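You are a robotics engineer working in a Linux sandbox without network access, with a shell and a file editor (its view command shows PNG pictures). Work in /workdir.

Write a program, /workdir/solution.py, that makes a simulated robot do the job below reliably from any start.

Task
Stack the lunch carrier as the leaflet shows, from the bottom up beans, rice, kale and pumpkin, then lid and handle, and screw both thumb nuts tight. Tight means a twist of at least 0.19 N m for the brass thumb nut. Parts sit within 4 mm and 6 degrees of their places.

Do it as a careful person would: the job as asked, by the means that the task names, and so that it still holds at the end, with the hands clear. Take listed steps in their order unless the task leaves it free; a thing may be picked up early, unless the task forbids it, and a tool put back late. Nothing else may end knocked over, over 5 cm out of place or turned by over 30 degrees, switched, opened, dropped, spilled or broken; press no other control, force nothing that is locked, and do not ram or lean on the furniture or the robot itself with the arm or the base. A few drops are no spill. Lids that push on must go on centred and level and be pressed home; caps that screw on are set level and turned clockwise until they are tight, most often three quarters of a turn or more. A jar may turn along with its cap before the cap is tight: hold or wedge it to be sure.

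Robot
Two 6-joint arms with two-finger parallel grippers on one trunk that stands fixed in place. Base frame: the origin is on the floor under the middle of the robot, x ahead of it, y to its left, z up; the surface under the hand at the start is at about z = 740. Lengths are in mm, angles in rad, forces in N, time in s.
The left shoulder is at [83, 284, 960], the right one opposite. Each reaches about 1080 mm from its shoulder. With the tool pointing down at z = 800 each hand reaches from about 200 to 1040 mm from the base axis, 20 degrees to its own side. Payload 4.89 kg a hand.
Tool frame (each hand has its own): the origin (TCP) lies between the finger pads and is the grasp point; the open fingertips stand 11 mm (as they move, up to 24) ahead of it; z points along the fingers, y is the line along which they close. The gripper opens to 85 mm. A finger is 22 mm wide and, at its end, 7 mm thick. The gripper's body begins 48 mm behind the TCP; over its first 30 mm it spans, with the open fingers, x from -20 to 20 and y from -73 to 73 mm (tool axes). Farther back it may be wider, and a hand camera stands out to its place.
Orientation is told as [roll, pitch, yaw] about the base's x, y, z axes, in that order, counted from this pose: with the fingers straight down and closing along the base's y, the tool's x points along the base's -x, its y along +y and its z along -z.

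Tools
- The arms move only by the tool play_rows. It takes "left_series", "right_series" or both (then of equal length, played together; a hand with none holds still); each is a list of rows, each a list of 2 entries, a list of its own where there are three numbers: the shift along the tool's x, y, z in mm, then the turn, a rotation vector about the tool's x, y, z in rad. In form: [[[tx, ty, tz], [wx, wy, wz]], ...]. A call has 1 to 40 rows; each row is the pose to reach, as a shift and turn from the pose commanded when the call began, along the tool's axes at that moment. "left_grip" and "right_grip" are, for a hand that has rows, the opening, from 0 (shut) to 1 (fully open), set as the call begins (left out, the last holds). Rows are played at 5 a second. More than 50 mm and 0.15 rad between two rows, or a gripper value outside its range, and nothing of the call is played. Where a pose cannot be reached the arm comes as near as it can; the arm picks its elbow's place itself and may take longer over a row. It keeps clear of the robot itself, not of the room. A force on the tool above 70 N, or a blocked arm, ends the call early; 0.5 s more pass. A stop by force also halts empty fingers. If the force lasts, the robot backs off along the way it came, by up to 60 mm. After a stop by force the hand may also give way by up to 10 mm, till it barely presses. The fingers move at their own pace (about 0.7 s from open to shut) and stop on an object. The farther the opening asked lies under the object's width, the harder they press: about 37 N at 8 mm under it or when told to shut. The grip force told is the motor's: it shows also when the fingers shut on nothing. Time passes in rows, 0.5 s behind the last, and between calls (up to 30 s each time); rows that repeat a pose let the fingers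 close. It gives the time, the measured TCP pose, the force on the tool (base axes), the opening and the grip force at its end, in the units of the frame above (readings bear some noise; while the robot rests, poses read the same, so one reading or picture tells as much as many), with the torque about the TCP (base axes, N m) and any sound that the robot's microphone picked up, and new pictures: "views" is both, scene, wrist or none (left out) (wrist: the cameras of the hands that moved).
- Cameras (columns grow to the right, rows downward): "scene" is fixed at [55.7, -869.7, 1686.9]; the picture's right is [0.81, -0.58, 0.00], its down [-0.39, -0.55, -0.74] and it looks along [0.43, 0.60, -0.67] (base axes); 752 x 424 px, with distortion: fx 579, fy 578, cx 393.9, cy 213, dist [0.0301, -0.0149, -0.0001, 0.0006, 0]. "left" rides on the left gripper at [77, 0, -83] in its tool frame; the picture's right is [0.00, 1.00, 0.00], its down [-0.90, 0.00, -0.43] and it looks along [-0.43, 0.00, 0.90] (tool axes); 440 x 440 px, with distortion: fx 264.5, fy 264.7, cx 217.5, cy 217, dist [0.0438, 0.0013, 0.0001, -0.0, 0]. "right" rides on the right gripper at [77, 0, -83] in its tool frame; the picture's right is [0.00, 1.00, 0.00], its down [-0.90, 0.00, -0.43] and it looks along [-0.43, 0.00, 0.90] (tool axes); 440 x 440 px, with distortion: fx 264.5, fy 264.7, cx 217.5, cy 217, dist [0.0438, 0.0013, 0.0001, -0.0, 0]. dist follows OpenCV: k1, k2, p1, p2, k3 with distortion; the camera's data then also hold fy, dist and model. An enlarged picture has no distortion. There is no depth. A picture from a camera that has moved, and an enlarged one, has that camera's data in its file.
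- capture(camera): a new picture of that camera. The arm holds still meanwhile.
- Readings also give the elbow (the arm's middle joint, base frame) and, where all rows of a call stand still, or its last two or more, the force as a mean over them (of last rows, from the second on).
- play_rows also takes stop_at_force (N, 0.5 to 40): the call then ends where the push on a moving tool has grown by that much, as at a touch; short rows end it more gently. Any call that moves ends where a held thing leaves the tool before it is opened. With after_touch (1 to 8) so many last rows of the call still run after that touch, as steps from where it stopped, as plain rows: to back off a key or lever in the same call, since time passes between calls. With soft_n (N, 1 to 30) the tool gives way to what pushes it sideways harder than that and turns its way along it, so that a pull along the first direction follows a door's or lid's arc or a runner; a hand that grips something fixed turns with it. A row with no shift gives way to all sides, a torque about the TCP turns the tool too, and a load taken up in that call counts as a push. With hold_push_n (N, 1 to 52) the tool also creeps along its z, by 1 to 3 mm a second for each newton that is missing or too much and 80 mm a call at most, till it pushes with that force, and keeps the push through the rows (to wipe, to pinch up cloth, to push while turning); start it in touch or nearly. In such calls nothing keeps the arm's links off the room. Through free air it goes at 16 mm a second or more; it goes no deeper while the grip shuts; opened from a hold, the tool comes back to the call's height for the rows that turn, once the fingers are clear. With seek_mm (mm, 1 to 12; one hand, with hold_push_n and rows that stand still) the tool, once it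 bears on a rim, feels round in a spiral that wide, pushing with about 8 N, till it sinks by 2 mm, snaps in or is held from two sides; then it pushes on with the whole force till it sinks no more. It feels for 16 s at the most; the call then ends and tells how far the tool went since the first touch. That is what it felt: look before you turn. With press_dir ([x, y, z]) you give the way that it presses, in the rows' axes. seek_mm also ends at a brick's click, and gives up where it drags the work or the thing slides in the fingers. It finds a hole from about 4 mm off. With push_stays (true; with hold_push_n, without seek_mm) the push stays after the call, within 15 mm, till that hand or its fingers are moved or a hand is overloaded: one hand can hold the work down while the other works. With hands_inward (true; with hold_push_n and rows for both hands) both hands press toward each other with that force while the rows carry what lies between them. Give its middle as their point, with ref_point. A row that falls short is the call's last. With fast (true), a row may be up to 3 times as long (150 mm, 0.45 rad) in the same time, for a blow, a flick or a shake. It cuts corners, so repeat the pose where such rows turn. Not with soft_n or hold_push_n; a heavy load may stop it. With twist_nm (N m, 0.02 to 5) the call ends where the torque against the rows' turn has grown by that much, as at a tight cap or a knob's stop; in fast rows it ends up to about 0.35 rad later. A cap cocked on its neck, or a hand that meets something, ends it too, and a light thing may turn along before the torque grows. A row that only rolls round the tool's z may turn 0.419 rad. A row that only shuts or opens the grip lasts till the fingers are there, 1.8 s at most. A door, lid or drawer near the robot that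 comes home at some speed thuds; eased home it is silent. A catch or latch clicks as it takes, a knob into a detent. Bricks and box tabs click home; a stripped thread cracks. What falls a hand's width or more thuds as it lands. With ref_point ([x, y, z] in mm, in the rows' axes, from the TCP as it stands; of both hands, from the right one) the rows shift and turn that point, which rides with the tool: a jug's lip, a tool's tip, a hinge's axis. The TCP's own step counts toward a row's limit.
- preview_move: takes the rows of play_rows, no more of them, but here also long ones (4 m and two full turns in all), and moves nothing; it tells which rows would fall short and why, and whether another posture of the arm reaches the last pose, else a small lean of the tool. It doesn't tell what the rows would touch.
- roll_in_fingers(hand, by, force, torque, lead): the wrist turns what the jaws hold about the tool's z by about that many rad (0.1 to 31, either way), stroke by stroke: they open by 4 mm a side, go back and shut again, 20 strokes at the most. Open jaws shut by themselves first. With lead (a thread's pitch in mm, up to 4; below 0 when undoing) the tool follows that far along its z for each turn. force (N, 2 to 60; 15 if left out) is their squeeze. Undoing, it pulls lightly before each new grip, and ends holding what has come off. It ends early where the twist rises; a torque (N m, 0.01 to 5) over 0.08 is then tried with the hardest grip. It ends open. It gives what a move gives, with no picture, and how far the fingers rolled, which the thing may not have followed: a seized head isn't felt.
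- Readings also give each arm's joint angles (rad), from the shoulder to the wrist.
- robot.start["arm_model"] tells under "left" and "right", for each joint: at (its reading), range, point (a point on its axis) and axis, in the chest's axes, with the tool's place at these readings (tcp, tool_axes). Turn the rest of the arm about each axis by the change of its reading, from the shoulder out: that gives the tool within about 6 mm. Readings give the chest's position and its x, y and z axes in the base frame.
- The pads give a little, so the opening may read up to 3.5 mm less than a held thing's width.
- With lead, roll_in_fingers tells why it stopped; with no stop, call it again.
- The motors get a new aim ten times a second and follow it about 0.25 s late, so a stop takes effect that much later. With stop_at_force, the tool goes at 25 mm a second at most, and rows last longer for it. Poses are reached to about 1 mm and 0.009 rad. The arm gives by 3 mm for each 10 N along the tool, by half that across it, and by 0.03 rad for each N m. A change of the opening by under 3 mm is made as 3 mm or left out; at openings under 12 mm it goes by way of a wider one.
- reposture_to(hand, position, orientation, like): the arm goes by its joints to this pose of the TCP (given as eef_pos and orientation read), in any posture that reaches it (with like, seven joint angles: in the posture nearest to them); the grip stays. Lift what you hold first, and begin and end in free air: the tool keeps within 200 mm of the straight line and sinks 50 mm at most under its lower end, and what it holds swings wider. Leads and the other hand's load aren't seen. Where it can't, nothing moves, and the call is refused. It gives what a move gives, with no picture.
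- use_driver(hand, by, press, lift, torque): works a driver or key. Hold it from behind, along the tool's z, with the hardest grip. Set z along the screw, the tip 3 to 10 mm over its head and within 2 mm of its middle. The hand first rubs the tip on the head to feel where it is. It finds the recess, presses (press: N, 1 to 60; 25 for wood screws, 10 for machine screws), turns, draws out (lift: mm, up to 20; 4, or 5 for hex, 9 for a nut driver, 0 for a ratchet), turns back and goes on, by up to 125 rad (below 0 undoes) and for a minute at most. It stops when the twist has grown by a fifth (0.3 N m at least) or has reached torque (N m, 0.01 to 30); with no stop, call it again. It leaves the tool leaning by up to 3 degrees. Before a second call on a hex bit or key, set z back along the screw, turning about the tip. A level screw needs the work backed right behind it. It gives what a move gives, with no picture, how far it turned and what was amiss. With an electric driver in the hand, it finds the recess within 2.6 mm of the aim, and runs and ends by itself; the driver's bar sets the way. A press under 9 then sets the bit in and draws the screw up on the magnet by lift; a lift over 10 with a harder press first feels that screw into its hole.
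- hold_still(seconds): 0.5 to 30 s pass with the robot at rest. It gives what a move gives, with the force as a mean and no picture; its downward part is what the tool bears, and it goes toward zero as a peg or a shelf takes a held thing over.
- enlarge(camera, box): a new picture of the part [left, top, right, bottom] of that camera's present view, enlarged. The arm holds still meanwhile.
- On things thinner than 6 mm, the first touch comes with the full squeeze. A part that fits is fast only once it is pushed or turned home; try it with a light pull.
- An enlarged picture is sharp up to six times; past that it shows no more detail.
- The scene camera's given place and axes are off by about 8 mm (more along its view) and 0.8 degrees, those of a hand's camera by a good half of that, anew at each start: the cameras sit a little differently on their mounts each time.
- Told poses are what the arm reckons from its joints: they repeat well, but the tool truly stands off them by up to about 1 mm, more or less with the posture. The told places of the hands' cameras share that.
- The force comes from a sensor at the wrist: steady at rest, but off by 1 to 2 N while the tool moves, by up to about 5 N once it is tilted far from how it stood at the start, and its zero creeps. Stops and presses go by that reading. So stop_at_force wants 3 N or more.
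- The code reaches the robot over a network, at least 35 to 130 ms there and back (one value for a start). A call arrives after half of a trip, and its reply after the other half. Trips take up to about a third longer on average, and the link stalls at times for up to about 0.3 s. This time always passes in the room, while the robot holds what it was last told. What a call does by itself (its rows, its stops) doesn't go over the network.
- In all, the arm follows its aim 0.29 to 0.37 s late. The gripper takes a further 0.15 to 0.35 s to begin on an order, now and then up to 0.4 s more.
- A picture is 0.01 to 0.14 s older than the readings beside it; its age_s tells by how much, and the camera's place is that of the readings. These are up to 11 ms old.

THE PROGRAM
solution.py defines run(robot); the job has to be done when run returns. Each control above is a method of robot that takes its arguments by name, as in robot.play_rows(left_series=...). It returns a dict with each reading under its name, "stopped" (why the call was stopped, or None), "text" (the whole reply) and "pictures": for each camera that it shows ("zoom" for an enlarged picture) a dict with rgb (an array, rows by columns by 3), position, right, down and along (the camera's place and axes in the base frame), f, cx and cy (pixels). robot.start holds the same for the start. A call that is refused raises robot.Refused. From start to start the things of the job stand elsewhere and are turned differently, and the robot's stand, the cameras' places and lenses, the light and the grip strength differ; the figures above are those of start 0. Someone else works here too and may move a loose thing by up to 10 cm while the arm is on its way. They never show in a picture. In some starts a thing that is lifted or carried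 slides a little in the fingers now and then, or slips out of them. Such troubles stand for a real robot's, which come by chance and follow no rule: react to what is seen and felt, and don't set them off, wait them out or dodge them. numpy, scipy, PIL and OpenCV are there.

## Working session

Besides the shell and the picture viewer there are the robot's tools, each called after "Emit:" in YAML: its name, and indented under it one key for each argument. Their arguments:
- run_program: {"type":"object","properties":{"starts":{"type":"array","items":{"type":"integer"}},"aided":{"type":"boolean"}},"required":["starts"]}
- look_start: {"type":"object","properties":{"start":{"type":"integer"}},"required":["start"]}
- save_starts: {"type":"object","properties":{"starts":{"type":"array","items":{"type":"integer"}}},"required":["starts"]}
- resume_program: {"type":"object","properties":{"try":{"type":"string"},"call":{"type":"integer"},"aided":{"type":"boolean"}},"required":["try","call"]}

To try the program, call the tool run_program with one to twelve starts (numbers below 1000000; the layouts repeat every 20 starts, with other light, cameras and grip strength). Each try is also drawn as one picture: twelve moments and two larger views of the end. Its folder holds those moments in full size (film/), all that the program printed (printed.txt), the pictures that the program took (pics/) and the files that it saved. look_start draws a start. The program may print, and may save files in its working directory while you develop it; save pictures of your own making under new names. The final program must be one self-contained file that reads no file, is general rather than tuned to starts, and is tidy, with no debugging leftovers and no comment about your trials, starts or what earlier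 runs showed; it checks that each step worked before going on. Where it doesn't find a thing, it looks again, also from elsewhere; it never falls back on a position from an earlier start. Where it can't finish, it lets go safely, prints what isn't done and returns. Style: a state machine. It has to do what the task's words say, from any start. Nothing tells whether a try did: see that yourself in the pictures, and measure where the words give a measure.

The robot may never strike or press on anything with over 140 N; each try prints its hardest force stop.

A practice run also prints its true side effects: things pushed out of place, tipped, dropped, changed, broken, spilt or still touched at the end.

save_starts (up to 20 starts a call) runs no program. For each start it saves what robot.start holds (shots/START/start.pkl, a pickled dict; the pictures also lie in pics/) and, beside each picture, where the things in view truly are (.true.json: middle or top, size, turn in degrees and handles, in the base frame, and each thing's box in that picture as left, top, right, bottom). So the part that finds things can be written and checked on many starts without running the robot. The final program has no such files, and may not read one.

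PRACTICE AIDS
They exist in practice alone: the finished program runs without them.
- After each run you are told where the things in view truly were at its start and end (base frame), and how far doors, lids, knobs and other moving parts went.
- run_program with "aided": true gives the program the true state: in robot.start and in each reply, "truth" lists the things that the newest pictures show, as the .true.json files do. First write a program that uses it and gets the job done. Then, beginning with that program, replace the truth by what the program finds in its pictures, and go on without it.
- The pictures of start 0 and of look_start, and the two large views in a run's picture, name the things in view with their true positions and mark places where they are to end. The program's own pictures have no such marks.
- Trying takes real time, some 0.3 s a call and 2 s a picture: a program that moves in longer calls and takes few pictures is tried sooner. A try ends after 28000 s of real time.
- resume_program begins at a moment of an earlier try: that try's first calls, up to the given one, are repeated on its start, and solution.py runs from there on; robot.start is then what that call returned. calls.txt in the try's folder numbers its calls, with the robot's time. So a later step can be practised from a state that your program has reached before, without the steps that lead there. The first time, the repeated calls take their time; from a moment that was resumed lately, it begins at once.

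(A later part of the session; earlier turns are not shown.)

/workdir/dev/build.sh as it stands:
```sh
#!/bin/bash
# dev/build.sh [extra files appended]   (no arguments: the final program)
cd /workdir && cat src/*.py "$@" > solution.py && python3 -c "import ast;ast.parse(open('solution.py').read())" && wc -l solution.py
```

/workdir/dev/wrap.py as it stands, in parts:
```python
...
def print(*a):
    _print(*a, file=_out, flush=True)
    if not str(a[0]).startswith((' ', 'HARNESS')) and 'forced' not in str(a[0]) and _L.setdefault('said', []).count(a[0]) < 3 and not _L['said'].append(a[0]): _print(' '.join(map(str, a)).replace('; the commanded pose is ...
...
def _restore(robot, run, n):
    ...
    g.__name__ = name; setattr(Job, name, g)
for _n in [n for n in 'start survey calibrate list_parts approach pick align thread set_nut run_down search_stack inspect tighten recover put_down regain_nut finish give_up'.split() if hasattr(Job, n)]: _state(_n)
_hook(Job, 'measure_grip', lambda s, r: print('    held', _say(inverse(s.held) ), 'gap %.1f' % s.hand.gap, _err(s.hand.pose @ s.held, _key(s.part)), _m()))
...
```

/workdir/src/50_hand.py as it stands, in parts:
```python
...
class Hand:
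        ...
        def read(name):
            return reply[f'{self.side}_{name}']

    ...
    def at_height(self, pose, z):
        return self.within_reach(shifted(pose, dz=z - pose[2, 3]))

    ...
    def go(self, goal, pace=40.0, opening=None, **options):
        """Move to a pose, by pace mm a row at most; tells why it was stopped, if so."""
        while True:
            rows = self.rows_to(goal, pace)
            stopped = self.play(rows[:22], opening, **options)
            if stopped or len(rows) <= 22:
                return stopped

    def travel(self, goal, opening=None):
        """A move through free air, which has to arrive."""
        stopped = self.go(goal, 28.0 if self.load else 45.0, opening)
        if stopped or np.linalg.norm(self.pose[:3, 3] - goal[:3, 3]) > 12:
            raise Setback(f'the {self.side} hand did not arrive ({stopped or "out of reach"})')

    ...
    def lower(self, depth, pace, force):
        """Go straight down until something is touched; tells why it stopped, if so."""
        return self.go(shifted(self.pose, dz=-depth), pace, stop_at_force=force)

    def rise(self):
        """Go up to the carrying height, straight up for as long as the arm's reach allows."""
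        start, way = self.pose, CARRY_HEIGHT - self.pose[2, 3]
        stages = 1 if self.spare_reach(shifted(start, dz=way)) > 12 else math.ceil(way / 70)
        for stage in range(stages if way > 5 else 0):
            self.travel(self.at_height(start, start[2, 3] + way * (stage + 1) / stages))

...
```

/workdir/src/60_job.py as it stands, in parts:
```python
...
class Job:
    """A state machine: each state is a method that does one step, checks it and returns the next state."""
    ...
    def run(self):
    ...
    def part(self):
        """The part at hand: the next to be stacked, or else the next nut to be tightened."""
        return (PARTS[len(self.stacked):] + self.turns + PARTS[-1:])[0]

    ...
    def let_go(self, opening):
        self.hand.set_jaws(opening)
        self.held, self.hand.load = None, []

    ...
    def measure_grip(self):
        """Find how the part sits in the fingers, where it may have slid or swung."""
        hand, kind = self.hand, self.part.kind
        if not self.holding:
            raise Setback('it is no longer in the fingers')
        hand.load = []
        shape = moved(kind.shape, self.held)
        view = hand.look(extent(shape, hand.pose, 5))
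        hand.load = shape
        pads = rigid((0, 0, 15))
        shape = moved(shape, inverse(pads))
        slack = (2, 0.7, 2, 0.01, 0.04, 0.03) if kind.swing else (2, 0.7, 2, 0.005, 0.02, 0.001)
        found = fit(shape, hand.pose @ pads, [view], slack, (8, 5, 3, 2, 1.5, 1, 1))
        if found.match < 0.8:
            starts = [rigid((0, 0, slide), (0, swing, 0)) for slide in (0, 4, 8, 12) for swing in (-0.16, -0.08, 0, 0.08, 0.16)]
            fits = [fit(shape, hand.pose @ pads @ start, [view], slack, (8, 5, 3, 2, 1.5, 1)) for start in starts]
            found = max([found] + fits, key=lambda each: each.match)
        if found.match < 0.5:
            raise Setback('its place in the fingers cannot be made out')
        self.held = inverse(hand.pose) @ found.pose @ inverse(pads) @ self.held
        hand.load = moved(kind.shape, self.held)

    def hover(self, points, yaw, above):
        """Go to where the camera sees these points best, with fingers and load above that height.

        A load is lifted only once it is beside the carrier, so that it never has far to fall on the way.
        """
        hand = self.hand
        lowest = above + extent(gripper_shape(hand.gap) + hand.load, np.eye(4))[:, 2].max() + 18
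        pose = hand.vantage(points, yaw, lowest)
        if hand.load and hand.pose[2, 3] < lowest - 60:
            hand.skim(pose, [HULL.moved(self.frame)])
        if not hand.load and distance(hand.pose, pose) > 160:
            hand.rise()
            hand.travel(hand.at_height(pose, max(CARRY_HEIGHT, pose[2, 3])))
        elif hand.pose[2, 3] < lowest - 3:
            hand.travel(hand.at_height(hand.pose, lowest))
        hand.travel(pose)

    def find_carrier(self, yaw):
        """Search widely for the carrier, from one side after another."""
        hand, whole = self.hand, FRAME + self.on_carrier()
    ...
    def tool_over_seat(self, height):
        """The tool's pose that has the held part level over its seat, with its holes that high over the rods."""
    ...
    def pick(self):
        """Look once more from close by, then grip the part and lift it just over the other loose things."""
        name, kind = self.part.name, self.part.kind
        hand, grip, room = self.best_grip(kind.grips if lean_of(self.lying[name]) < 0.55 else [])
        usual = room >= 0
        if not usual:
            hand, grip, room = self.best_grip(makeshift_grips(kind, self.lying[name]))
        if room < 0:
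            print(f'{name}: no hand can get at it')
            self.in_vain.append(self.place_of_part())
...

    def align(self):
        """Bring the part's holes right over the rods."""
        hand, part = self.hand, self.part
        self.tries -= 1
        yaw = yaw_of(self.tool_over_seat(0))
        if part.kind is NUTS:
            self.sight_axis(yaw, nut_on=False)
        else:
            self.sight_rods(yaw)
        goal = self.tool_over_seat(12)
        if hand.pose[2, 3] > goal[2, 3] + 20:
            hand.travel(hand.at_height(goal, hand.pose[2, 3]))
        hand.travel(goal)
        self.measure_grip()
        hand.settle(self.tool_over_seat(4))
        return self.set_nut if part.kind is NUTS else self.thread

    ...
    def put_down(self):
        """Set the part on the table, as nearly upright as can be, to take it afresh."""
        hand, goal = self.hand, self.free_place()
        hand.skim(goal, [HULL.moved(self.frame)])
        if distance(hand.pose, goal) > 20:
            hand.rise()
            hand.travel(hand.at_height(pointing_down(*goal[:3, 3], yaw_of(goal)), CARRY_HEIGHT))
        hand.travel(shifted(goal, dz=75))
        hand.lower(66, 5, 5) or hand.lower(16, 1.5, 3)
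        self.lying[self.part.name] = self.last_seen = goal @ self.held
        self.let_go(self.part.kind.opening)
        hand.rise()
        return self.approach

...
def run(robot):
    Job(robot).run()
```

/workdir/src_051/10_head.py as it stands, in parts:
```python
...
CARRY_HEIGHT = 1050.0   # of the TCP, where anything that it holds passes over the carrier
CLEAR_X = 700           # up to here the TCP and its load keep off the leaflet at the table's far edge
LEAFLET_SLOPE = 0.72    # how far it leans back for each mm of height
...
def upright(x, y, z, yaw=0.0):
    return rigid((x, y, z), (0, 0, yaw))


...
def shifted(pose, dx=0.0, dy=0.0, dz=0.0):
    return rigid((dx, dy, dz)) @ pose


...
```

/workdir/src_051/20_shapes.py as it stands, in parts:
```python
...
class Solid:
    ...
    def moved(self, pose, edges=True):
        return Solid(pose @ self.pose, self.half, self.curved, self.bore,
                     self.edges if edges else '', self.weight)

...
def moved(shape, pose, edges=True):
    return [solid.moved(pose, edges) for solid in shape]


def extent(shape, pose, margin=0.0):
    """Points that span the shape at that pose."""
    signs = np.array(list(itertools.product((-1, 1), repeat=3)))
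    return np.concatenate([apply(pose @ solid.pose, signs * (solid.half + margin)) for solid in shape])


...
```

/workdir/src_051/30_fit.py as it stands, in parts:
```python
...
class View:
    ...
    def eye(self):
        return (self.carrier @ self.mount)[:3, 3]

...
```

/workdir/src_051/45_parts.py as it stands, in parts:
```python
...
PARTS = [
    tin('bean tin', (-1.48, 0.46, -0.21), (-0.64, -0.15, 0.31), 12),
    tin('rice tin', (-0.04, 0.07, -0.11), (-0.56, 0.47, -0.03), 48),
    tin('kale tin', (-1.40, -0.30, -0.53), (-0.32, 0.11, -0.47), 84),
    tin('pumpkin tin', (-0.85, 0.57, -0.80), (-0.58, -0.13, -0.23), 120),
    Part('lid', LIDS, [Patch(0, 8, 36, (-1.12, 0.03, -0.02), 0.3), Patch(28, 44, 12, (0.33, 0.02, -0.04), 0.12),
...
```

View /workdir/v/a.png

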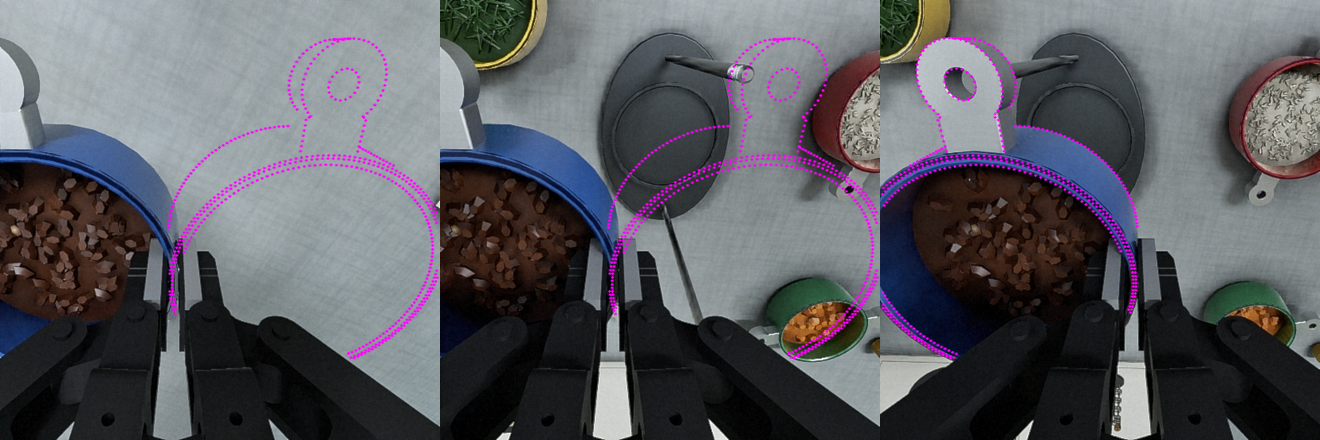

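```bash
cd /workdir && python3 - <<'E'
p='src/60_job.py'; s=open(p).read()
old=s[s.index("        hand.load = moved(kind.shape, self.held)\n        tallest"):s.index("    def align(self):")]
new='''        hand.load = moved(kind.shape, self.held)
        return self.lift

    def lift(self):
        """Lift the part just over the other loose things; set it straight back if it isn't held as meant."""
        hand, others = self.hand, PARTS[len(self.stacked) + 1:] + PARTS[-1:]
        way = max(55, 22 + max(extent(part.kind.shape, np.eye(4))[:, 2].max() for part in others))
        before = hand.pose.copy()
        hand.travel(hand.at_height(before, before[2, 3] + way))
        if not self.tries:
            return self.put_down
        try:
            self.measure_grip()
        except Setback:
            if self.holding:
                hand.set_down(before, way)
                self.let_go(self.part.kind.opening)
            raise
        return self.align

'''
s=s.replace(old,new)
s=s.replace('"""Look once more from close by, then grip the part and lift it just over the other loose things."""','"""Look once more from close by, then grip the part."""')
old='''        hand.travel(shifted(goal, dz=75))
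        hand.lower(66, 5, 5) or hand.lower(16, 1.5, 3)
'''
new='''        hand.set_down(goal, 75)
'''
assert old in s; s=s.replace(old,new)
open(p,'w').write(s)
p='src/50_hand.py'; s=open(p).read()
old='''    def rise(self):'''
new='''    def set_down(self, goal, height):
        """From that high over the goal, lower the load until it rests."""
        self.travel(self.at_height(goal, goal[2, 3] + height))
        if not self.go(shifted(goal, dz=9), 5, stop_at_force=5):
            self.lower(16, 1.5, 3)

    def rise(self):'''
s=s.replace(old,new); open(p,'w').write(s)
p='dev/wrap.py'; s=open(p).read()
s=s.replace("approach pick align","approach pick lift align"); open(p,'w').write(s)
E
cat > dev/t7.py <<'E'
def _run(robot):
    job, name = _restore(robot, '053_start105', 38)
    Job.start = getattr(Job, name)
    real, left = Job.measure_grip, dict(wrong=1, down=1)
    def measure_grip(self):
        if left['wrong']:
            left['wrong'] = 0
            self.held = upright(0, 0, 0, math.pi) @ self.held
        real(self)
    Job.measure_grip = measure_grip
    align = Job.align
    def align2(self):
        if left['down']:
            left['down'] = 0
            return self.put_down
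        return align(self)
    align2.__name__ = 'align'; Job.align = align2
    approach = Job.approach
    def approach2(self): return approach(self) if len(self.stacked) < 1 else self.finish
    approach2.__name__ = 'approach'; Job.approach = approach2
    job.run()
E
dev/build.sh dev/wrap.py dev/t7.py
```

```text
1507 solution.py
```

Emit:
resume_program:
  try: "053_start105"
  call: 38

```text
start 105: the program ran to its end; ended at 266 s after 106 calls; force stops 0; side effects: none; picture: runs/054_start105/film.png
truly, at the start (base frame, mm): lunch carrier frame middle [612.0, -63.0, 834.0], turned 7.0 degrees; blue bean tin middle [797.0, -357.0, 761.0], turned 115.0 degrees; red rice tin middle [567.0, 120.0, 761.0], turned 170.0 degrees; yellow kale tin middle [516.0, -224.0, 761.0], turned -13.0 degrees; green pumpkin tin middle [811.0, 152.0, 761.0], turned -71.0 degrees; lunch carrier lid middle [812.0, -143.0, 758.0], turned -108.0 degrees; lunch carrier handle middle [742.0, -561.0, 774.0], turned -144.0 degrees; brass thumb nut middle [729.0, 340.0, 748.0], turned -26.0 degrees; brass thumb nut middle [863.0, 277.0, 748.0], turned -142.0 degrees
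truly, at the end (base frame, mm): lunch carrier frame middle [612.0, -63.0, 834.0], turned 7.0 degrees; blue bean tin middle [612.0, -63.0, 773.0], turned -173.0 degrees; red rice tin middle [567.0, 120.0, 761.0], turned 170.0 degrees; yellow kale tin middle [516.0, -224.0, 761.0], turned -13.0 degrees; green pumpkin tin middle [811.0, 152.0, 761.0], turned -71.0 degrees; lunch carrier lid middle [812.0, -143.0, 758.0], turned -108.0 degrees; lunch carrier handle middle [742.0, -561.0, 774.0], turned -144.0 degrees; brass thumb nut middle [729.0, 340.0, 748.0], turned -26.0 degrees; brass thumb nut middle [863.0, 277.0, 748.0], turned -142.0 degrees
bean tin: the fingers met something on their way down
bean tin: its place in the fingers cannot be made out
Not done: the rice tin is not in its place.
Not done: the kale tin is not in its place.
Not done: the pumpkin tin is not in its place.
Not done: the lid is not in its place.
Not done: the handle is not in its place.
Not done: the first nut is not in its place.
Not done: the second nut is not in its place.
end clock 266.1 calls 106 pictures 28
```

```bash
cd /workdir && cut -c1-150 runs/054_start105/dev.txt | grep -v "Not done" | head -50
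```

```text
    66 #1 list_parts bean tin right
    66 #1 approach bean tin right
    66 #1 survey bean tin right
    87 #14 list_parts bean tin left
    87 #14 approach bean tin left
    made out 0:0.97/625 at [ 796. -357.  770.] None
   108 #18 pick bean tin right
    grip right (752.7 -376.7 788.0 yaw -65.3 tilt 0.0 0.0) room 128
bean tin: the fingers met something on their way down
   124 #26 recover bean tin right
   128 #28 approach bean tin right
    made out 0:0.99/554 at [ 716. -390.  770.] None
   131 #31 pick bean tin right
    grip right (672.5 -410.5 788.0 yaw -64.7 tilt 0.0 0.0) room 118
    close 0:0.95/609
   150 #41 lift bean tin right
    lower [16.   1.5  3. ] z 789.2 F [-0.3  0.2 -0.7] stopped in row 10 (right hand): the force on the tool change
bean tin: its place in the fingers cannot be made out
   163 #47 recover bean tin right
   167 #49 approach bean tin right
    made out 0:0.97/603 at [ 714. -390.  770.] None
   170 #52 pick bean tin right
    grip right (671.5 -410.9 788.0 yaw -63.9 tilt 0.0 0.0) room 118
    close 0:0.96/619
   185 #58 lift bean tin right
    held (-0.3 -47.5 47.9 yaw -0.2 tilt 0.3 -0.0) gap 5.1  m 0.90
   187 #60 put_down bean tin right
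    skim to (660.6 -440.7 878.1 yaw -14.7 tilt 0.3 0.0) left 1
    lower [16.   1.5  3. ] z 788.0 F [ 0.1  0.2 -1.6] stopped in row 10 (right hand): the force on the tool change
   202 #66 approach bean tin right
    made out 0:0.95/584 at [ 672. -393.  770.] None
   203 #69 pick bean tin right
    grip right (660.1 -439.1 788.0 yaw -14.3 tilt 0.0 0.0) room 89
    close 0:0.99/661
   220 #79 lift bean tin right
    held (0.4 -47.4 48.3 yaw 0.6 tilt -0.0 0.1) gap 5.1  m 0.92
   223 #81 align bean tin right
    skim to (646.1 -235.3 877.5 yaw -4.1 tilt -0.1 0.2) left 234
    carrier (612.1 -63.2 740.0 yaw 7.5 tilt 0.0 0.0)  m 0.94 0.90
    held (0.2 -47.5 48.8 yaw 0.4 tilt -0.5 0.1) gap 5.1  m 0.95
   239 #94 thread bean tin right
    lower [10  2  3] z 944.1 F [ 0.3 -0.1 -1.1] 
    held (0.1 -47.6 48.8 yaw 0.4 tilt -0.5 0.2) gap 5.1  m 0.96
    lower [137.1   5.    6. ] z 807.1 F [ 0.3  0.2 -1.1] 
    lower [13.1  1.5  5. ] z 800.5 F [-0.1  0.2 -1.6] stopped in row 9 (right hand): the force on the tool changed
   256 #101 inspect bean tin right
     m 0.86 0.95 0.98
   260 #104 finish rice tin right
end clock 266.1 calls 106 pictures 28
```

```bash
cd /workdir; rm -rf src_055; cp -r src src_055; dev/build.sh dev/wrap.py
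```

```text
1486 solution.py
```

Emit:
run_program:
  starts: [231,233,234,235,236,237,238,239,240,242,243,245]

```text
start 231: the program ran to its end; ended at 990 s after 548 calls; force stops 0; side effects: none; picture: runs/055_start231/film.png
truly, at the start (base frame, mm): lunch carrier frame middle [543.0, 86.0, 834.0], turned -95.0 degrees; blue bean tin middle [695.0, -82.0, 761.0], turned -86.0 degrees; red rice tin middle [467.0, 269.0, 761.0], turned -175.0 degrees; yellow kale tin middle [459.0, -166.0, 761.0], turned -169.0 degrees; green pumpkin tin middle [661.0, 324.0, 761.0], turned -75.0 degrees; lunch carrier lid middle [731.0, 117.0, 758.0], turned -78.0 degrees; lunch carrier handle middle [811.0, -206.0, 774.0], turned 10.0 degrees; brass thumb nut middle [753.0, 497.0, 748.0], turned 112.0 degrees; brass thumb nut middle [615.0, 458.0, 748.0], turned 107.0 degrees
truly, at the end (base frame, mm): lunch carrier frame middle [544.0, 86.0, 834.0], turned -96.0 degrees; blue bean tin middle [544.0, 85.0, 773.0], turned -97.0 degrees; red rice tin middle [544.0, 86.0, 809.0], turned 83.0 degrees; yellow kale tin middle [544.0, 87.0, 845.0], turned -96.0 degrees; green pumpkin tin middle [543.0, 86.0, 880.0], turned -96.0 degrees; lunch carrier lid middle [544.0, 86.0, 913.0], turned -96.0 degrees; lunch carrier handle middle [544.0, 85.0, 944.0], turned 84.0 degrees; brass thumb nut middle [536.0, 17.0, 926.0], turned -53.0 degrees; brass thumb nut middle [551.0, 154.0, 926.0], turned -68.0 degrees
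The first nut bears 0.31 N m.
The second nut bears 0.26 N m.
end clock 989.5 calls 548 pictures 106

start 233: the program ran to its end; ended at 1013 s after 564 calls; force stops 0; side effects: none; picture: runs/055_start233/film.png
truly, at the start (base frame, mm): lunch carrier frame middle [531.0, 22.0, 834.0], turned 117.0 degrees; blue bean tin middle [732.0, -141.0, 761.0], turned -87.0 degrees; red rice tin middle [530.0, 279.0, 761.0], turned -39.0 degrees; yellow kale tin middle [529.0, -223.0, 761.0], turned 132.0 degrees; green pumpkin tin middle [704.0, 271.0, 761.0], turned 91.0 degrees; lunch carrier lid middle [718.0, 69.0, 758.0], turned -94.0 degrees; lunch carrier handle middle [739.0, -315.0, 774.0], turned -21.0 degrees; brass thumb nut middle [628.0, 493.0, 748.0], turned -78.0 degrees; brass thumb nut middle [515.0, 451.0, 748.0], turned 163.0 degrees; lunch carrier leaflet middle [922.0, 125.0, 873.0], turned -87.0 degrees
truly, at the end (base frame, mm): lunch carrier frame middle [531.0, 22.0, 834.0], turned 117.0 degrees; blue bean tin middle [531.0, 23.0, 773.0], turned -63.0 degrees; red rice tin middle [531.0, 22.0, 809.0], turned -63.0 degrees; yellow kale tin middle [531.0, 22.0, 845.0], turned -63.0 degrees; green pumpkin tin middle [530.0, 23.0, 880.0], turned 117.0 degrees; lunch carrier lid middle [532.0, 21.0, 913.0], turned -63.0 degrees; lunch carrier handle middle [530.0, 23.0, 944.0], turned -63.0 degrees; brass thumb nut middle [562.0, -39.0, 926.0], turned 143.0 degrees; brass thumb nut middle [499.0, 84.0, 926.0], turned 7.0 degrees
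The first nut bears 0.28 N m.
The second nut bears 0.30 N m.
end clock 1012.6 calls 564 pictures 106

start 234: the program ran to its end; ended at 1197 s after 709 calls; force stops 0; side effects: none; picture: runs/055_start234/film.png
truly, at the start (base frame, mm): lunch carrier frame middle [640.0, -79.0, 834.0], turned 170.0 degrees; blue bean tin middle [805.0, -296.0, 761.0], turned -87.0 degrees; red rice tin middle [717.0, 177.0, 761.0], turned -179.0 degrees; yellow kale tin middle [527.0, -343.0, 761.0], turned -62.0 degrees; green pumpkin tin middle [958.0, 216.0, 761.0], turned 2.0 degrees; lunch carrier lid middle [827.0, -30.0, 758.0], turned -83.0 degrees; lunch carrier handle middle [720.0, -541.0, 774.0], turned 101.0 degrees; brass thumb nut middle [770.0, 364.0, 748.0], turned 34.0 degrees; brass thumb nut middle [734.0, 311.0, 748.0], turned -103.0 degrees
truly, at the end (base frame, mm): lunch carrier frame middle [641.0, -77.0, 834.0], turned 168.0 degrees; blue bean tin middle [642.0, -78.0, 773.0], turned -12.0 degrees; red rice tin middle [641.0, -78.0, 809.0], turned 168.0 degrees; yellow kale tin middle [641.0, -78.0, 844.0], turned -12.0 degrees; green pumpkin tin middle [641.0, -77.0, 880.0], turned -12.0 degrees; lunch carrier lid middle [641.0, -77.0, 913.0], turned -12.0 degrees; lunch carrier handle middle [640.0, -78.0, 944.0], turned 168.0 degrees; brass thumb nut middle [574.0, -63.0, 926.0], turned -41.0 degrees; brass thumb nut middle [709.0, -92.0, 926.0], turned 164.0 degrees
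The first nut bears 0.24 N m.
The second nut bears 0.25 N m.
end clock 1196.6 calls 709 pictures 106

start 235: the program ran to its end; ended at 1038 s after 578 calls; force stops 0; side effects: none; picture: runs/055_start235/film.png
truly, at the start (base frame, mm): lunch carrier frame middle [513.0, 13.0, 834.0], turned -25.0 degrees; blue bean tin middle [787.0, -251.0, 761.0], turned -90.0 degrees; red rice tin middle [843.0, 331.0, 761.0], turned 153.0 degrees; yellow kale tin middle [596.0, -203.0, 761.0], turned -88.0 degrees; green pumpkin tin middle [770.0, 124.0, 761.0], turned -99.0 degrees; lunch carrier lid middle [789.0, -65.0, 758.0], turned -83.0 degrees; lunch carrier handle middle [708.0, -429.0, 774.0], turned -164.0 degrees; brass thumb nut middle [610.0, 273.0, 748.0], turned 10.0 degrees; brass thumb nut middle [598.0, 400.0, 748.0], turned -97.0 degrees
truly, at the end (base frame, mm): lunch carrier frame middle [512.0, 14.0, 834.0], turned -28.0 degrees; blue bean tin middle [513.0, 14.0, 773.0], turned 152.0 degrees; red rice tin middle [512.0, 14.0, 809.0], turned 152.0 degrees; yellow kale tin middle [513.0, 14.0, 845.0], turned 152.0 degrees; green pumpkin tin middle [512.0, 13.0, 880.0], turned 152.0 degrees; lunch carrier lid middle [512.0, 14.0, 913.0], turned -27.0 degrees; lunch carrier handle middle [511.0, 14.0, 944.0], turned -28.0 degrees; brass thumb nut middle [573.0, -18.0, 926.0], turned -64.0 degrees; brass thumb nut middle [451.0, 46.0, 926.0], turned 161.0 degrees
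rice tin: the left hand did not arrive (stopped in row 5 (left hand): the held thing left the tool)
The first nut bears 0.27 N m.
The second nut bears 0.27 N m.
end clock 1038.3 calls 578 pictures 110

start 236: the program ran to its end; ended at 1034 s after 598 calls; force stops 0; side effects: none; picture: runs/055_start236/film.png
truly, at the start (base frame, mm): lunch carrier frame middle [680.0, -103.0, 834.0], turned -22.0 degrees; blue bean tin middle [891.0, -292.0, 761.0], turned 10.0 degrees; red rice tin middle [651.0, 114.0, 761.0], turned -57.0 degrees; yellow kale tin middle [565.0, -303.0, 761.0], turned -151.0 degrees; green pumpkin tin middle [853.0, 61.0, 761.0], turned -177.0 degrees; lunch carrier lid middle [917.0, -121.0, 758.0], turned -88.0 degrees; lunch carrier handle middle [814.0, -510.0, 774.0], turned -37.0 degrees; brass thumb nut middle [909.0, 156.0, 748.0], turned -8.0 degrees; brass thumb nut middle [828.0, 162.0, 748.0], turned 34.0 degrees
truly, at the end (base frame, mm): lunch carrier frame middle [681.0, -102.0, 834.0], turned -23.0 degrees; blue bean tin middle [682.0, -103.0, 773.0], turned -24.0 degrees; red rice tin middle [681.0, -103.0, 809.0], turned -24.0 degrees; yellow kale tin middle [681.0, -102.0, 845.0], turned 157.0 degrees; green pumpkin tin middle [681.0, -103.0, 880.0], turned 157.0 degrees; lunch carrier lid middle [681.0, -103.0, 913.0], turned -24.0 degrees; lunch carrier handle middle [680.0, -103.0, 944.0], turned -23.0 degrees; brass thumb nut middle [618.0, -75.0, 926.0], turned -95.0 degrees; brass thumb nut middle [744.0, -130.0, 926.0], turned -92.0 degrees
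The first nut bears 0.36 N m.
The second nut bears 0.27 N m.
end clock 1034.1 calls 598 pictures 109

start 237: the program ran to its end; ended at 1055 s after 591 calls; force stops 0; side effects: none; picture: runs/055_start237/film.png
truly, at the start (base frame, mm): lunch carrier frame middle [642.0, -14.0, 834.0], turned 9.0 degrees; blue bean tin middle [859.0, -223.0, 761.0], turned -167.0 degrees; red rice tin middle [511.0, 207.0, 761.0], turned 94.0 degrees; yellow kale tin middle [552.0, -210.0, 761.0], turned 118.0 degrees; green pumpkin tin middle [805.0, 291.0, 761.0], turned 92.0 degrees; lunch carrier lid middle [862.0, 44.0, 758.0], turned 91.0 degrees; lunch carrier handle middle [730.0, -442.0, 774.0], turned 23.0 degrees; brass thumb nut middle [759.0, 141.0, 748.0], turned -122.0 degrees; brass thumb nut middle [610.0, 206.0, 748.0], turned 7.0 degrees
truly, at the end (base frame, mm): lunch carrier frame middle [642.0, -16.0, 834.0], turned 9.0 degrees; blue bean tin middle [642.0, -15.0, 773.0], turned -172.0 degrees; red rice tin middle [642.0, -16.0, 809.0], turned -172.0 degrees; yellow kale tin middle [642.0, -16.0, 845.0], turned -172.0 degrees; green pumpkin tin middle [643.0, -16.0, 880.0], turned -171.0 degrees; lunch carrier lid middle [643.0, -16.0, 913.0], turned 8.0 degrees; lunch carrier handle middle [642.0, -16.0, 944.0], turned -171.0 degrees; brass thumb nut middle [711.0, -5.0, 926.0], turned -151.0 degrees; brass thumb nut middle [574.0, -26.0, 926.0], turned -43.0 degrees
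bean tin: the fingers shut at 0.0 mm
kale tin: the right hand did not arrive (stopped in row 6 (right hand): the held thing left the tool)
The first nut bears 0.47 N m.
The second nut bears 0.27 N m.
end clock 1055.4 calls 591 pictures 116

start 238: the program ran to its end; ended at 1091 s after 613 calls; force stops 0; side effects: none; picture: runs/055_start238/film.png
truly, at the start (base frame, mm): lunch carrier frame middle [470.0, 109.0, 834.0], turned -29.0 degrees; blue bean tin middle [726.0, -90.0, 761.0], turned -107.0 degrees; red rice tin middle [648.0, 295.0, 761.0], turned -89.0 degrees; yellow kale tin middle [477.0, -130.0, 761.0], turned 115.0 degrees; green pumpkin tin middle [747.0, 522.0, 761.0], turned -22.0 degrees; lunch carrier lid middle [740.0, 100.0, 758.0], turned -87.0 degrees; lunch carrier handle middle [684.0, -233.0, 774.0], turned 12.0 degrees; brass thumb nut middle [815.0, 293.0, 748.0], turned -25.0 degrees; brass thumb nut middle [452.0, 249.0, 748.0], turned -72.0 degrees
truly, at the end (base frame, mm): lunch carrier frame middle [470.0, 111.0, 834.0], turned -29.0 degrees; blue bean tin middle [469.0, 111.0, 773.0], turned 151.0 degrees; red rice tin middle [470.0, 111.0, 809.0], turned -29.0 degrees; yellow kale tin middle [470.0, 112.0, 844.0], turned 151.0 degrees; green pumpkin tin middle [470.0, 111.0, 880.0], turned -30.0 degrees; lunch carrier lid middle [469.0, 111.0, 913.0], turned -30.0 degrees; lunch carrier handle middle [469.0, 112.0, 944.0], turned 150.0 degrees; brass thumb nut middle [530.0, 77.0, 926.0], turned -133.0 degrees; brass thumb nut middle [410.0, 145.0, 926.0], turned -141.0 degrees
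The first nut bears 0.30 N m.
The second nut bears 0.28 N m.
end clock 1090.5 calls 613 pictures 106

start 239: the program ran to its end; ended at 981 s after 575 calls; force stops 0; side effects: none; picture: runs/055_start239/film.png
truly, at the start (base frame, mm): lunch carrier frame middle [613.0, 123.0, 834.0], turned -5.0 degrees; blue bean tin middle [749.0, -166.0, 761.0], turned 178.0 degrees; red rice tin middle [672.0, 454.0, 761.0], turned 179.0 degrees; yellow kale tin middle [900.0, -332.0, 761.0], turned 107.0 degrees; green pumpkin tin middle [853.0, 263.0, 761.0], turned -74.0 degrees; lunch carrier lid middle [813.0, 61.0, 758.0], turned -7.0 degrees; lunch carrier handle middle [653.0, -378.0, 774.0], turned 60.0 degrees; brass thumb nut middle [675.0, 238.0, 748.0], turned 60.0 degrees; brass thumb nut middle [804.0, 402.0, 748.0], turned -22.0 degrees
truly, at the end (base frame, mm): lunch carrier frame middle [612.0, 123.0, 834.0], turned -2.0 degrees; blue bean tin middle [612.0, 123.0, 773.0], turned 177.0 degrees; red rice tin middle [612.0, 122.0, 809.0], turned 177.0 degrees; yellow kale tin middle [612.0, 123.0, 845.0], turned 177.0 degrees; green pumpkin tin middle [612.0, 122.0, 880.0], turned -3.0 degrees; lunch carrier lid middle [612.0, 122.0, 913.0], turned -3.0 degrees; lunch carrier handle middle [611.0, 123.0, 944.0], turned 177.0 degrees; brass thumb nut middle [543.0, 126.0, 926.0], turned 79.0 degrees; brass thumb nut middle [681.0, 120.0, 926.0], turned -68.0 degrees
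The first nut bears 0.31 N m.
The second nut bears 0.27 N m.
end clock 980.7 calls 575 pictures 106

start 240: the program ran to its end; ended at 1003 s after 588 calls; force stops 0; side effects: none; picture: runs/055_start240/film.png
truly, at the start (base frame, mm): lunch carrier frame middle [512.0, 243.0, 834.0], turned -148.0 degrees; blue bean tin middle [677.0, -142.0, 761.0], turned -80.0 degrees; red rice tin middle [597.0, 492.0, 761.0], turned 95.0 degrees; yellow kale tin middle [484.0, -184.0, 761.0], turned -96.0 degrees; green pumpkin tin middle [748.0, 305.0, 761.0], turned -166.0 degrees; lunch carrier lid middle [733.0, 120.0, 758.0], turned -66.0 degrees; lunch carrier handle middle [613.0, -348.0, 774.0], turned 86.0 degrees; brass thumb nut middle [761.0, 420.0, 748.0], turned -148.0 degrees; brass thumb nut middle [530.0, 55.0, 748.0], turned 22.0 degrees
truly, at the end (base frame, mm): lunch carrier frame middle [510.0, 242.0, 834.0], turned -152.0 degrees; blue bean tin middle [511.0, 242.0, 773.0], turned -152.0 degrees; red rice tin middle [511.0, 242.0, 809.0], turned 28.0 degrees; yellow kale tin middle [510.0, 242.0, 844.0], turned -152.0 degrees; green pumpkin tin middle [511.0, 242.0, 880.0], turned -152.0 degrees; lunch carrier lid middle [510.0, 242.0, 913.0], turned -151.0 degrees; lunch carrier handle middle [510.0, 241.0, 944.0], turned -152.0 degrees; brass thumb nut middle [571.0, 274.0, 926.0], turned -179.0 degrees; brass thumb nut middle [450.0, 209.0, 926.0], turned -80.0 degrees
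The first nut bears 0.30 N m.
The second nut bears 0.29 N m.
end clock 1002.6 calls 588 pictures 106

start 242: the program ran to its end; ended at 1040 s after 572 calls; force stops 0; side effects: none; picture: runs/055_start242/film.png
truly, at the start (base frame, mm): lunch carrier frame middle [544.0, -45.0, 834.0], turned 114.0 degrees; blue bean tin middle [753.0, -187.0, 761.0], turned -67.0 degrees; red rice tin middle [630.0, 212.0, 761.0], turned 165.0 degrees; yellow kale tin middle [554.0, -306.0, 761.0], turned 173.0 degrees; green pumpkin tin middle [908.0, 320.0, 761.0], turned 169.0 degrees; lunch carrier lid middle [758.0, 36.0, 758.0], turned 102.0 degrees; lunch carrier handle middle [921.0, -368.0, 774.0], turned 72.0 degrees; brass thumb nut middle [672.0, 350.0, 748.0], turned 170.0 degrees; brass thumb nut middle [755.0, 306.0, 748.0], turned 2.0 degrees
truly, at the end (base frame, mm): lunch carrier frame middle [543.0, -45.0, 834.0], turned 113.0 degrees; blue bean tin middle [544.0, -46.0, 773.0], turned 113.0 degrees; red rice tin middle [543.0, -45.0, 809.0], turned 113.0 degrees; yellow kale tin middle [543.0, -44.0, 845.0], turned -67.0 degrees; green pumpkin tin middle [543.0, -45.0, 880.0], turned 113.0 degrees; lunch carrier lid middle [543.0, -46.0, 913.0], turned 113.0 degrees; lunch carrier handle middle [542.0, -44.0, 944.0], turned 113.0 degrees; brass thumb nut middle [516.0, 19.0, 926.0], turned 35.0 degrees; brass thumb nut middle [569.0, -109.0, 926.0], turned -118.0 degrees
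The first nut bears 0.28 N m.
The second nut bears 0.30 N m.
end clock 1039.5 calls 572 pictures 106

start 243: the program ran to its end; ended at 993 s after 582 calls; force stops 0; side effects: none; picture: runs/055_start243/film.png
truly, at the start (base frame, mm): lunch carrier frame middle [573.0, -57.0, 834.0], turned 174.0 degrees; blue bean tin middle [781.0, -365.0, 761.0], turned 175.0 degrees; red rice tin middle [588.0, 205.0, 761.0], turned -61.0 degrees; yellow kale tin middle [535.0, -267.0, 761.0], turned -82.0 degrees; green pumpkin tin middle [760.0, 208.0, 761.0], turned -106.0 degrees; lunch carrier lid middle [773.0, -163.0, 758.0], turned 105.0 degrees; lunch carrier handle middle [575.0, -395.0, 774.0], turned -175.0 degrees; brass thumb nut middle [902.0, 181.0, 748.0], turned 122.0 degrees; brass thumb nut middle [643.0, 357.0, 748.0], turned -89.0 degrees; lunch carrier leaflet middle [1017.0, -78.0, 873.0], turned -90.0 degrees
truly, at the end (base frame, mm): lunch carrier frame middle [573.0, -56.0, 834.0], turned 172.0 degrees; blue bean tin middle [573.0, -56.0, 773.0], turned 172.0 degrees; red rice tin middle [572.0, -56.0, 809.0], turned -8.0 degrees; yellow kale tin middle [573.0, -56.0, 845.0], turned -9.0 degrees; green pumpkin tin middle [574.0, -57.0, 881.0], turned 172.0 degrees; lunch carrier lid middle [572.0, -56.0, 913.0], turned 172.0 degrees; lunch carrier handle middle [572.0, -57.0, 944.0], turned -8.0 degrees; brass thumb nut middle [504.0, -47.0, 926.0], turned 66.0 degrees; brass thumb nut middle [641.0, -66.0, 926.0], turned -146.0 degrees
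The first nut bears 0.29 N m.
The second nut bears 0.26 N m.
end clock 993.3 calls 582 pictures 106

start 245: the program ran to its end; ended at 1010 s after 589 calls; force stops 0; side effects: none; picture: runs/055_start245/film.png
truly, at the start (base frame, mm): lunch carrier frame middle [612.0, -63.0, 834.0], turned 7.0 degrees; blue bean tin middle [797.0, -357.0, 761.0], turned 115.0 degrees; red rice tin middle [567.0, 120.0, 761.0], turned 170.0 degrees; yellow kale tin middle [516.0, -224.0, 761.0], turned -13.0 degrees; green pumpkin tin middle [811.0, 152.0, 761.0], turned -71.0 degrees; lunch carrier lid middle [812.0, -142.0, 758.0], turned -108.0 degrees; lunch carrier handle middle [742.0, -561.0, 774.0], turned -144.0 degrees; brass thumb nut middle [729.0, 340.0, 748.0], turned -26.0 degrees; brass thumb nut middle [863.0, 277.0, 748.0], turned -142.0 degrees
truly, at the end (base frame, mm): lunch carrier frame middle [619.0, -62.0, 834.0], turned 0.0 degrees; blue bean tin middle [618.0, -62.0, 773.0], turned -179.0 degrees; red rice tin middle [619.0, -63.0, 809.0], turned -180.0 degrees; yellow kale tin middle [618.0, -62.0, 845.0], turned 0.0 degrees; green pumpkin tin middle [619.0, -62.0, 880.0], turned 0.0 degrees; lunch carrier lid middle [618.0, -62.0, 913.0], turned 0.0 degrees; lunch carrier handle middle [618.0, -62.0, 944.0], turned 0.0 degrees; brass thumb nut middle [550.0, -62.0, 926.0], turned -82.0 degrees; brass thumb nut middle [688.0, -62.0, 926.0], turned 173.0 degrees
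handle: the right hand did not arrive (stopped in row 7 (right hand): the held thing left the tool)
handle: its holes missed the rods
The first nut bears 0.48 N m.
The second nut bears 0.26 N m.
end clock 1009.8 calls 589 pictures 115
```

```bash
cd /workdir; grep "carrier\|frame (" runs/055_start245/dev.txt | cut -c1-90 | uniq | head -8;  awk '/approach handle/{f=1} f{print} /run_down first/{exit}' runs/055_start245/dev.txt | cut -c1-170; grep "carrier\|strokes" runs/055_start245/dev.txt | tail -13 | cut -c1-200
```

```text
    frame (611.8 -62.9 740.0 yaw 7.5 tilt 0.0 0.0)  m 0.89 0.98 0.97
    carrier (612.2 -62.4 740.0 yaw 7.4 tilt 0.0 0.0)  m 0.94 0.92
    carrier (611.4 -63.5 740.0 yaw 7.4 tilt 0.0 0.0)  m 0.95 0.91
    carrier (612.2 -62.4 740.0 yaw 7.4 tilt 0.0 0.0)  m 0.96 0.90
    carrier (611.4 -63.4 740.0 yaw 7.3 tilt 0.0 0.0)  m 0.95 0.91
    carrier (611.4 -62.6 740.0 yaw 7.5 tilt 0.0 0.0)  m 0.94 0.92
    carrier (611.7 -62.4 740.0 yaw 7.5 tilt 0.0 0.0)  m 0.95 0.87
    carrier (618.8 -62.9 740.0 yaw 0.5 tilt 0.0 0.0)  m 0.94 0.91
   351 #215 approach handle right
    made out 0:0.96/328 at [ 743. -561.  798.] None
   358 #219 pick handle right
    grip right (742.9 -561.1 804.5 yaw -54.1 tilt 0.0 0.0) room 353
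    close 0:0.93/470
   375 #229 lift handle right
    held (-0.0 -0.8 64.0 yaw -89.9 tilt -0.0 -0.1) gap 70.0  m 0.91
   376 #231 align handle right
    STOP stopped in row 7 (right hand): the held thing left the tool; the commanded pose is now the measured one
handle: the right hand did not arrive (stopped in row 7 (right hand): the held thing left the tool; the commanded pose is now the measured one)
   380 #233 recover handle right
   385 #235 approach handle right
    made out 0:0.94/337 at [ 684. -479.  798.] None
   385 #238 pick handle right
    grip right (683.6 -479.0 804.5 yaw -28.0 tilt 0.0 0.0) room 281
    close 0:0.89/430
   400 #247 lift handle right
    held (-0.1 0.0 64.1 yaw -89.9 tilt -0.1 0.0) gap 70.0  m 0.92
   402 #249 align handle right
    skim to (640.0 -220.0 859.1 yaw 38.5 tilt 0.1 0.1) left 234
    carrier (611.7 -62.4 740.0 yaw 7.5 tilt 0.0 0.0)  m 0.95 0.87
    held (0.2 -0.5 78.1 yaw -90.1 tilt 1.8 -1.0) gap 70.0  m 0.92
   417 #261 thread handle right
    lower [10  2  3] z 1007.7 F [-0.7  0.3  1.5] stopped in row 5 (right hand): the force on the tool changed
    held (0.3 -0.4 78.3 yaw -90.1 tilt 1.9 -1.2) gap 70.0  m 0.94
handle: its holes missed the rods
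   419 #263 recover handle right
   420 #264 align handle right
    carrier (618.8 -62.9 740.0 yaw 0.5 tilt 0.0 0.0)  m 0.94 0.91
    held (0.3 -0.3 78.2 yaw -90.1 tilt 1.8 -1.2) gap 70.0  m 0.93
   429 #274 thread handle right
    lower [10  2  3] z 1001.0 F [-0.3  0.4 -0.2] 
    held (0.3 -0.3 78.3 yaw -90.1 tilt 1.8 -1.1) gap 70.0  m 0.93
    lower [6.7 5.  6. ] z 994.4 F [-0.2  0.4 -0.5] 
    lower [13.1  1.5  5. ] z 989.1 F [-0.4  0.4  0.6] stopped in row 8 (right hand): the force on the tool changed
   438 #280 inspect handle right
     m 0.73 0.87 0.85
   440 #283 approach first nut right
    made out 0:0.90/138 180:0.61/49 at [863. 277. 751.] None
   451 #288 pick first nut left
    grip left (863.0 276.5 766.5 yaw -0.0 tilt 0.0 0.0) room 97
    close 0:0.90/250
   461 #294 lift first nut left
    held (-0.8 0.2 26.9 yaw 0.0 tilt 0.1 -0.2) gap 25.6  m 0.88
   463 #296 align first nut left
    skim to (699.4 84.4 820.7 yaw 21.9 tilt -0.2 -0.4) left 117
    carrier (618.3 -63.9 740.0 yaw 0.7 tilt 0.0 0.0)  m 0.84 0.81
    held (-0.7 0.2 26.9 yaw 0.0 tilt 0.3 -0.3) gap 25.6  m 0.90
   480 #309 set_nut first nut left
    lower [14.   1.5  4. ] z 949.9 F [ 0.1 -0.3  0.5] stopped in row 10 (left hand): the force on the tool changed
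   487 #312 run_down first nut left
    strokes . 0.03/4 . . . . . . . . . . . . . . . . . . . . . . grip 44.9
    carrier (618.6 -64.1 740.0 yaw -0.1 tilt 0.0 0.0)  m 0.88 0.82
    strokes . . . . . . . . . . . . . 0.01/4 . . . . 0.01/3 . . . . . grip 45.7
    carrier (618.3 -63.7 740.0 yaw -0.2 tilt 0.0 0.0)  m 0.82 0.79
    strokes . . . . . . 0.12/0 grip 44.7
    carrier (617.1 -62.8 740.0 yaw 1.0 tilt 0.0 0.0)  m 0.84 0.80
    strokes . . . . . 0.09/1 9 8 12 9 11 8 10 10 11 12 12 12 15 12 13 15 13 18 15 19 S0.18/1 20 20 20 19 19 20 21 20 21 19 23 23 13 21 21 23 38 56 S0.38/1 grip 44.7
    carrier (617.8 -63.1 740.0 yaw 0.1 tilt 0.0 0.0)  m 0.87 0.79
    strokes 19 19 19 22 21 23 22 21 24 25 27 26 S0.26/1 grip 45.0
    carrier (618.4 -62.4 740.0 yaw 0.2 tilt 0.0 0.0)  m 0.86 0.79
    strokes 56 48 S0.48/1 grip 44.4
    carrier (618.3 -62.9 740.0 yaw -0.1 tilt 0.0 0.0)  m 0.87 0.75
    strokes 24 27 28 S0.26/1 grip 45.2
```

```bash
cd /workdir && python3 - <<'E'
import glob,re
nom={'tin':48,'lid':43,'handle':64.5,'nut':26.5}
out=[]
for f in sorted(glob.glob('runs/0[2345]*/dev.txt')):
    part=st=None; last=None
    for l in open(f):
        m=re.match(r'\s+\d+ #\d+ (\w+) (.*) (left|right)',l)
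        if m:
            st=m.group(1); part=m.group(2).split()[-1]
            if st=='pick': last=nom[part]
        m=re.match(r'\s+held \(([-\d.]+) ([-\d.]+) ([-\d.]+) yaw [-\d.]+ tilt ([-\d.]+) ([-\d.]+)',l)
        if m and last is not None:
            z=float(m.group(3))
            if abs(z-last)>3.5 or max(abs(float(m.group(4))),abs(float(m.group(5))))>4: out.append((round(z-last,1),part,st,f[5:-8],m.group(4),m.group(5)))
            last=z
for o in sorted(out): print(o)
E
grep -n "carrier\|held\|thread\|missed" runs/048_start64/dev.txt | awk '/missed/{f=1} {a[NR]=$0} f&&!d{for(i=NR-6;i<=NR;i++)print a[i]; d=NR} d&&NR>d&&NR<=d+2{print}' | cut -c1-150
```

```text
(-4.2, 'nut', 'align', '020_start23', '-0.5', '-0.0')
(3.6, 'handle', 'align', '055_start235', '-0.3', '-0.1')
(3.6, 'tin', 'align', '020_start23', '-0.2', '0.6')
(3.7, 'handle', 'align', '028_start42', '-0.5', '-0.0')
(3.7, 'tin', 'thread', '051_start112', '0.3', '-0.1')
(4.0, 'tin', 'align', '020_start32', '-0.4', '-0.4')
(4.1, 'tin', 'align', '027_start23', '-0.3', '0.6')
(4.2, 'tin', 'pick', '048_start64', '0.4', '0.5')
(4.4, 'handle', 'thread', '027_start38', '-0.5', '-0.2')
(4.4, 'tin', 'align', '027_start23', '-0.1', '0.8')
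(4.5, 'tin', 'align', '027_start38', '0.3', '-1.0')
(4.7, 'tin', 'align', '048_start62', '-0.2', '0.8')
(4.7, 'tin', 'lift', '055_start237', '0.2', '-0.3')
(5.0, 'tin', 'align', '037_start59', '0.1', '0.4')
(5.2, 'tin', 'align', '027_start40', '-0.1', '0.2')
(5.5, 'tin', 'pick', '037_start59', '-0.2', '0.1')
(5.8, 'tin', 'align', '048_start67', '-0.0', '-0.9')
(6.2, 'handle', 'align', '048_start62', '-0.2', '-0.0')
(6.4, 'handle', 'align', '048_start69', '-0.4', '-0.1')
(7.3, 'tin', 'align', '020_start31', '0.2', '0.8')
(10.3, 'handle', 'pick', '048_start64', '-0.7', '0.1')
(12.9, 'handle', 'align', '051_start117', '1.0', '-0.0')
(14.0, 'handle', 'align', '055_start245', '1.8', '-1.0')
```

```bash
cd /workdir && python3 - <<'E'
p='src/10_head.py'; s=open(p).read()
old="CLEAR_X = 700 "
new="HEADROOM = 25.0         # under a load that nears the carrier: more than it can slide in the fingers\nCLEAR_X = 700 "
assert old in s; open(p,'w').write(s.replace(old,new))
p='src/60_job.py'; s=open(p).read()
old="np.eye(4))[:, 2].max() + 18\n"; assert old in s; s=s.replace(old,"np.eye(4))[:, 2].max() + HEADROOM\n")
old="goal = self.tool_over_seat(12)\n"; assert old in s; s=s.replace(old,"goal = self.tool_over_seat(HEADROOM)\n")
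old="way = max(55, 22 + max("; assert old in s; s=s.replace(old,"way = max(55, HEADROOM + max(")
open(p,'w').write(s)
p='src/10_head.py'; s=open(p).read()
s=s.replace("# under a load that nears the carrier: more than it can slide in the fingers","# kept under a load: more than it can slide in the fingers"); open(p,'w').write(s)
E
sed -n '/def lift/,/def thread/p' src/60_job.py; dev/build.sh dev/wrap.py
```

```text
    def lift(self):
        """Lift the part just over the other loose things; set it straight back if it isn't held as meant."""
        hand, others = self.hand, PARTS[len(self.stacked) + 1:] + PARTS[-1:]
        way = max(55, HEADROOM + max(extent(part.kind.shape, np.eye(4))[:, 2].max() for part in others))
        before = hand.pose.copy()
        hand.travel(hand.at_height(before, before[2, 3] + way))
        if not self.tries:
            return self.put_down
        try:
            self.measure_grip()
        except Setback:
            if self.holding:
                hand.set_down(before, way)
                self.let_go(self.part.kind.opening)
            raise
        return self.align

    def align(self):
        """Bring the part's holes right over the rods."""
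        hand, part = self.hand, self.part
        self.tries -= 1
        yaw = yaw_of(self.tool_over_seat(0))
        if part.kind is NUTS:
            self.sight_axis(yaw, nut_on=False)
        else:
            self.sight_rods(yaw)
        goal = self.tool_over_seat(HEADROOM)
        if hand.pose[2, 3] > goal[2, 3] + 20:
            hand.travel(hand.at_height(goal, hand.pose[2, 3]))
        hand.travel(goal)
        self.measure_grip()
        hand.settle(self.tool_over_seat(4))
        return self.set_nut if part.kind is NUTS else self.thread

    def thread(self):
1487 solution.py
```

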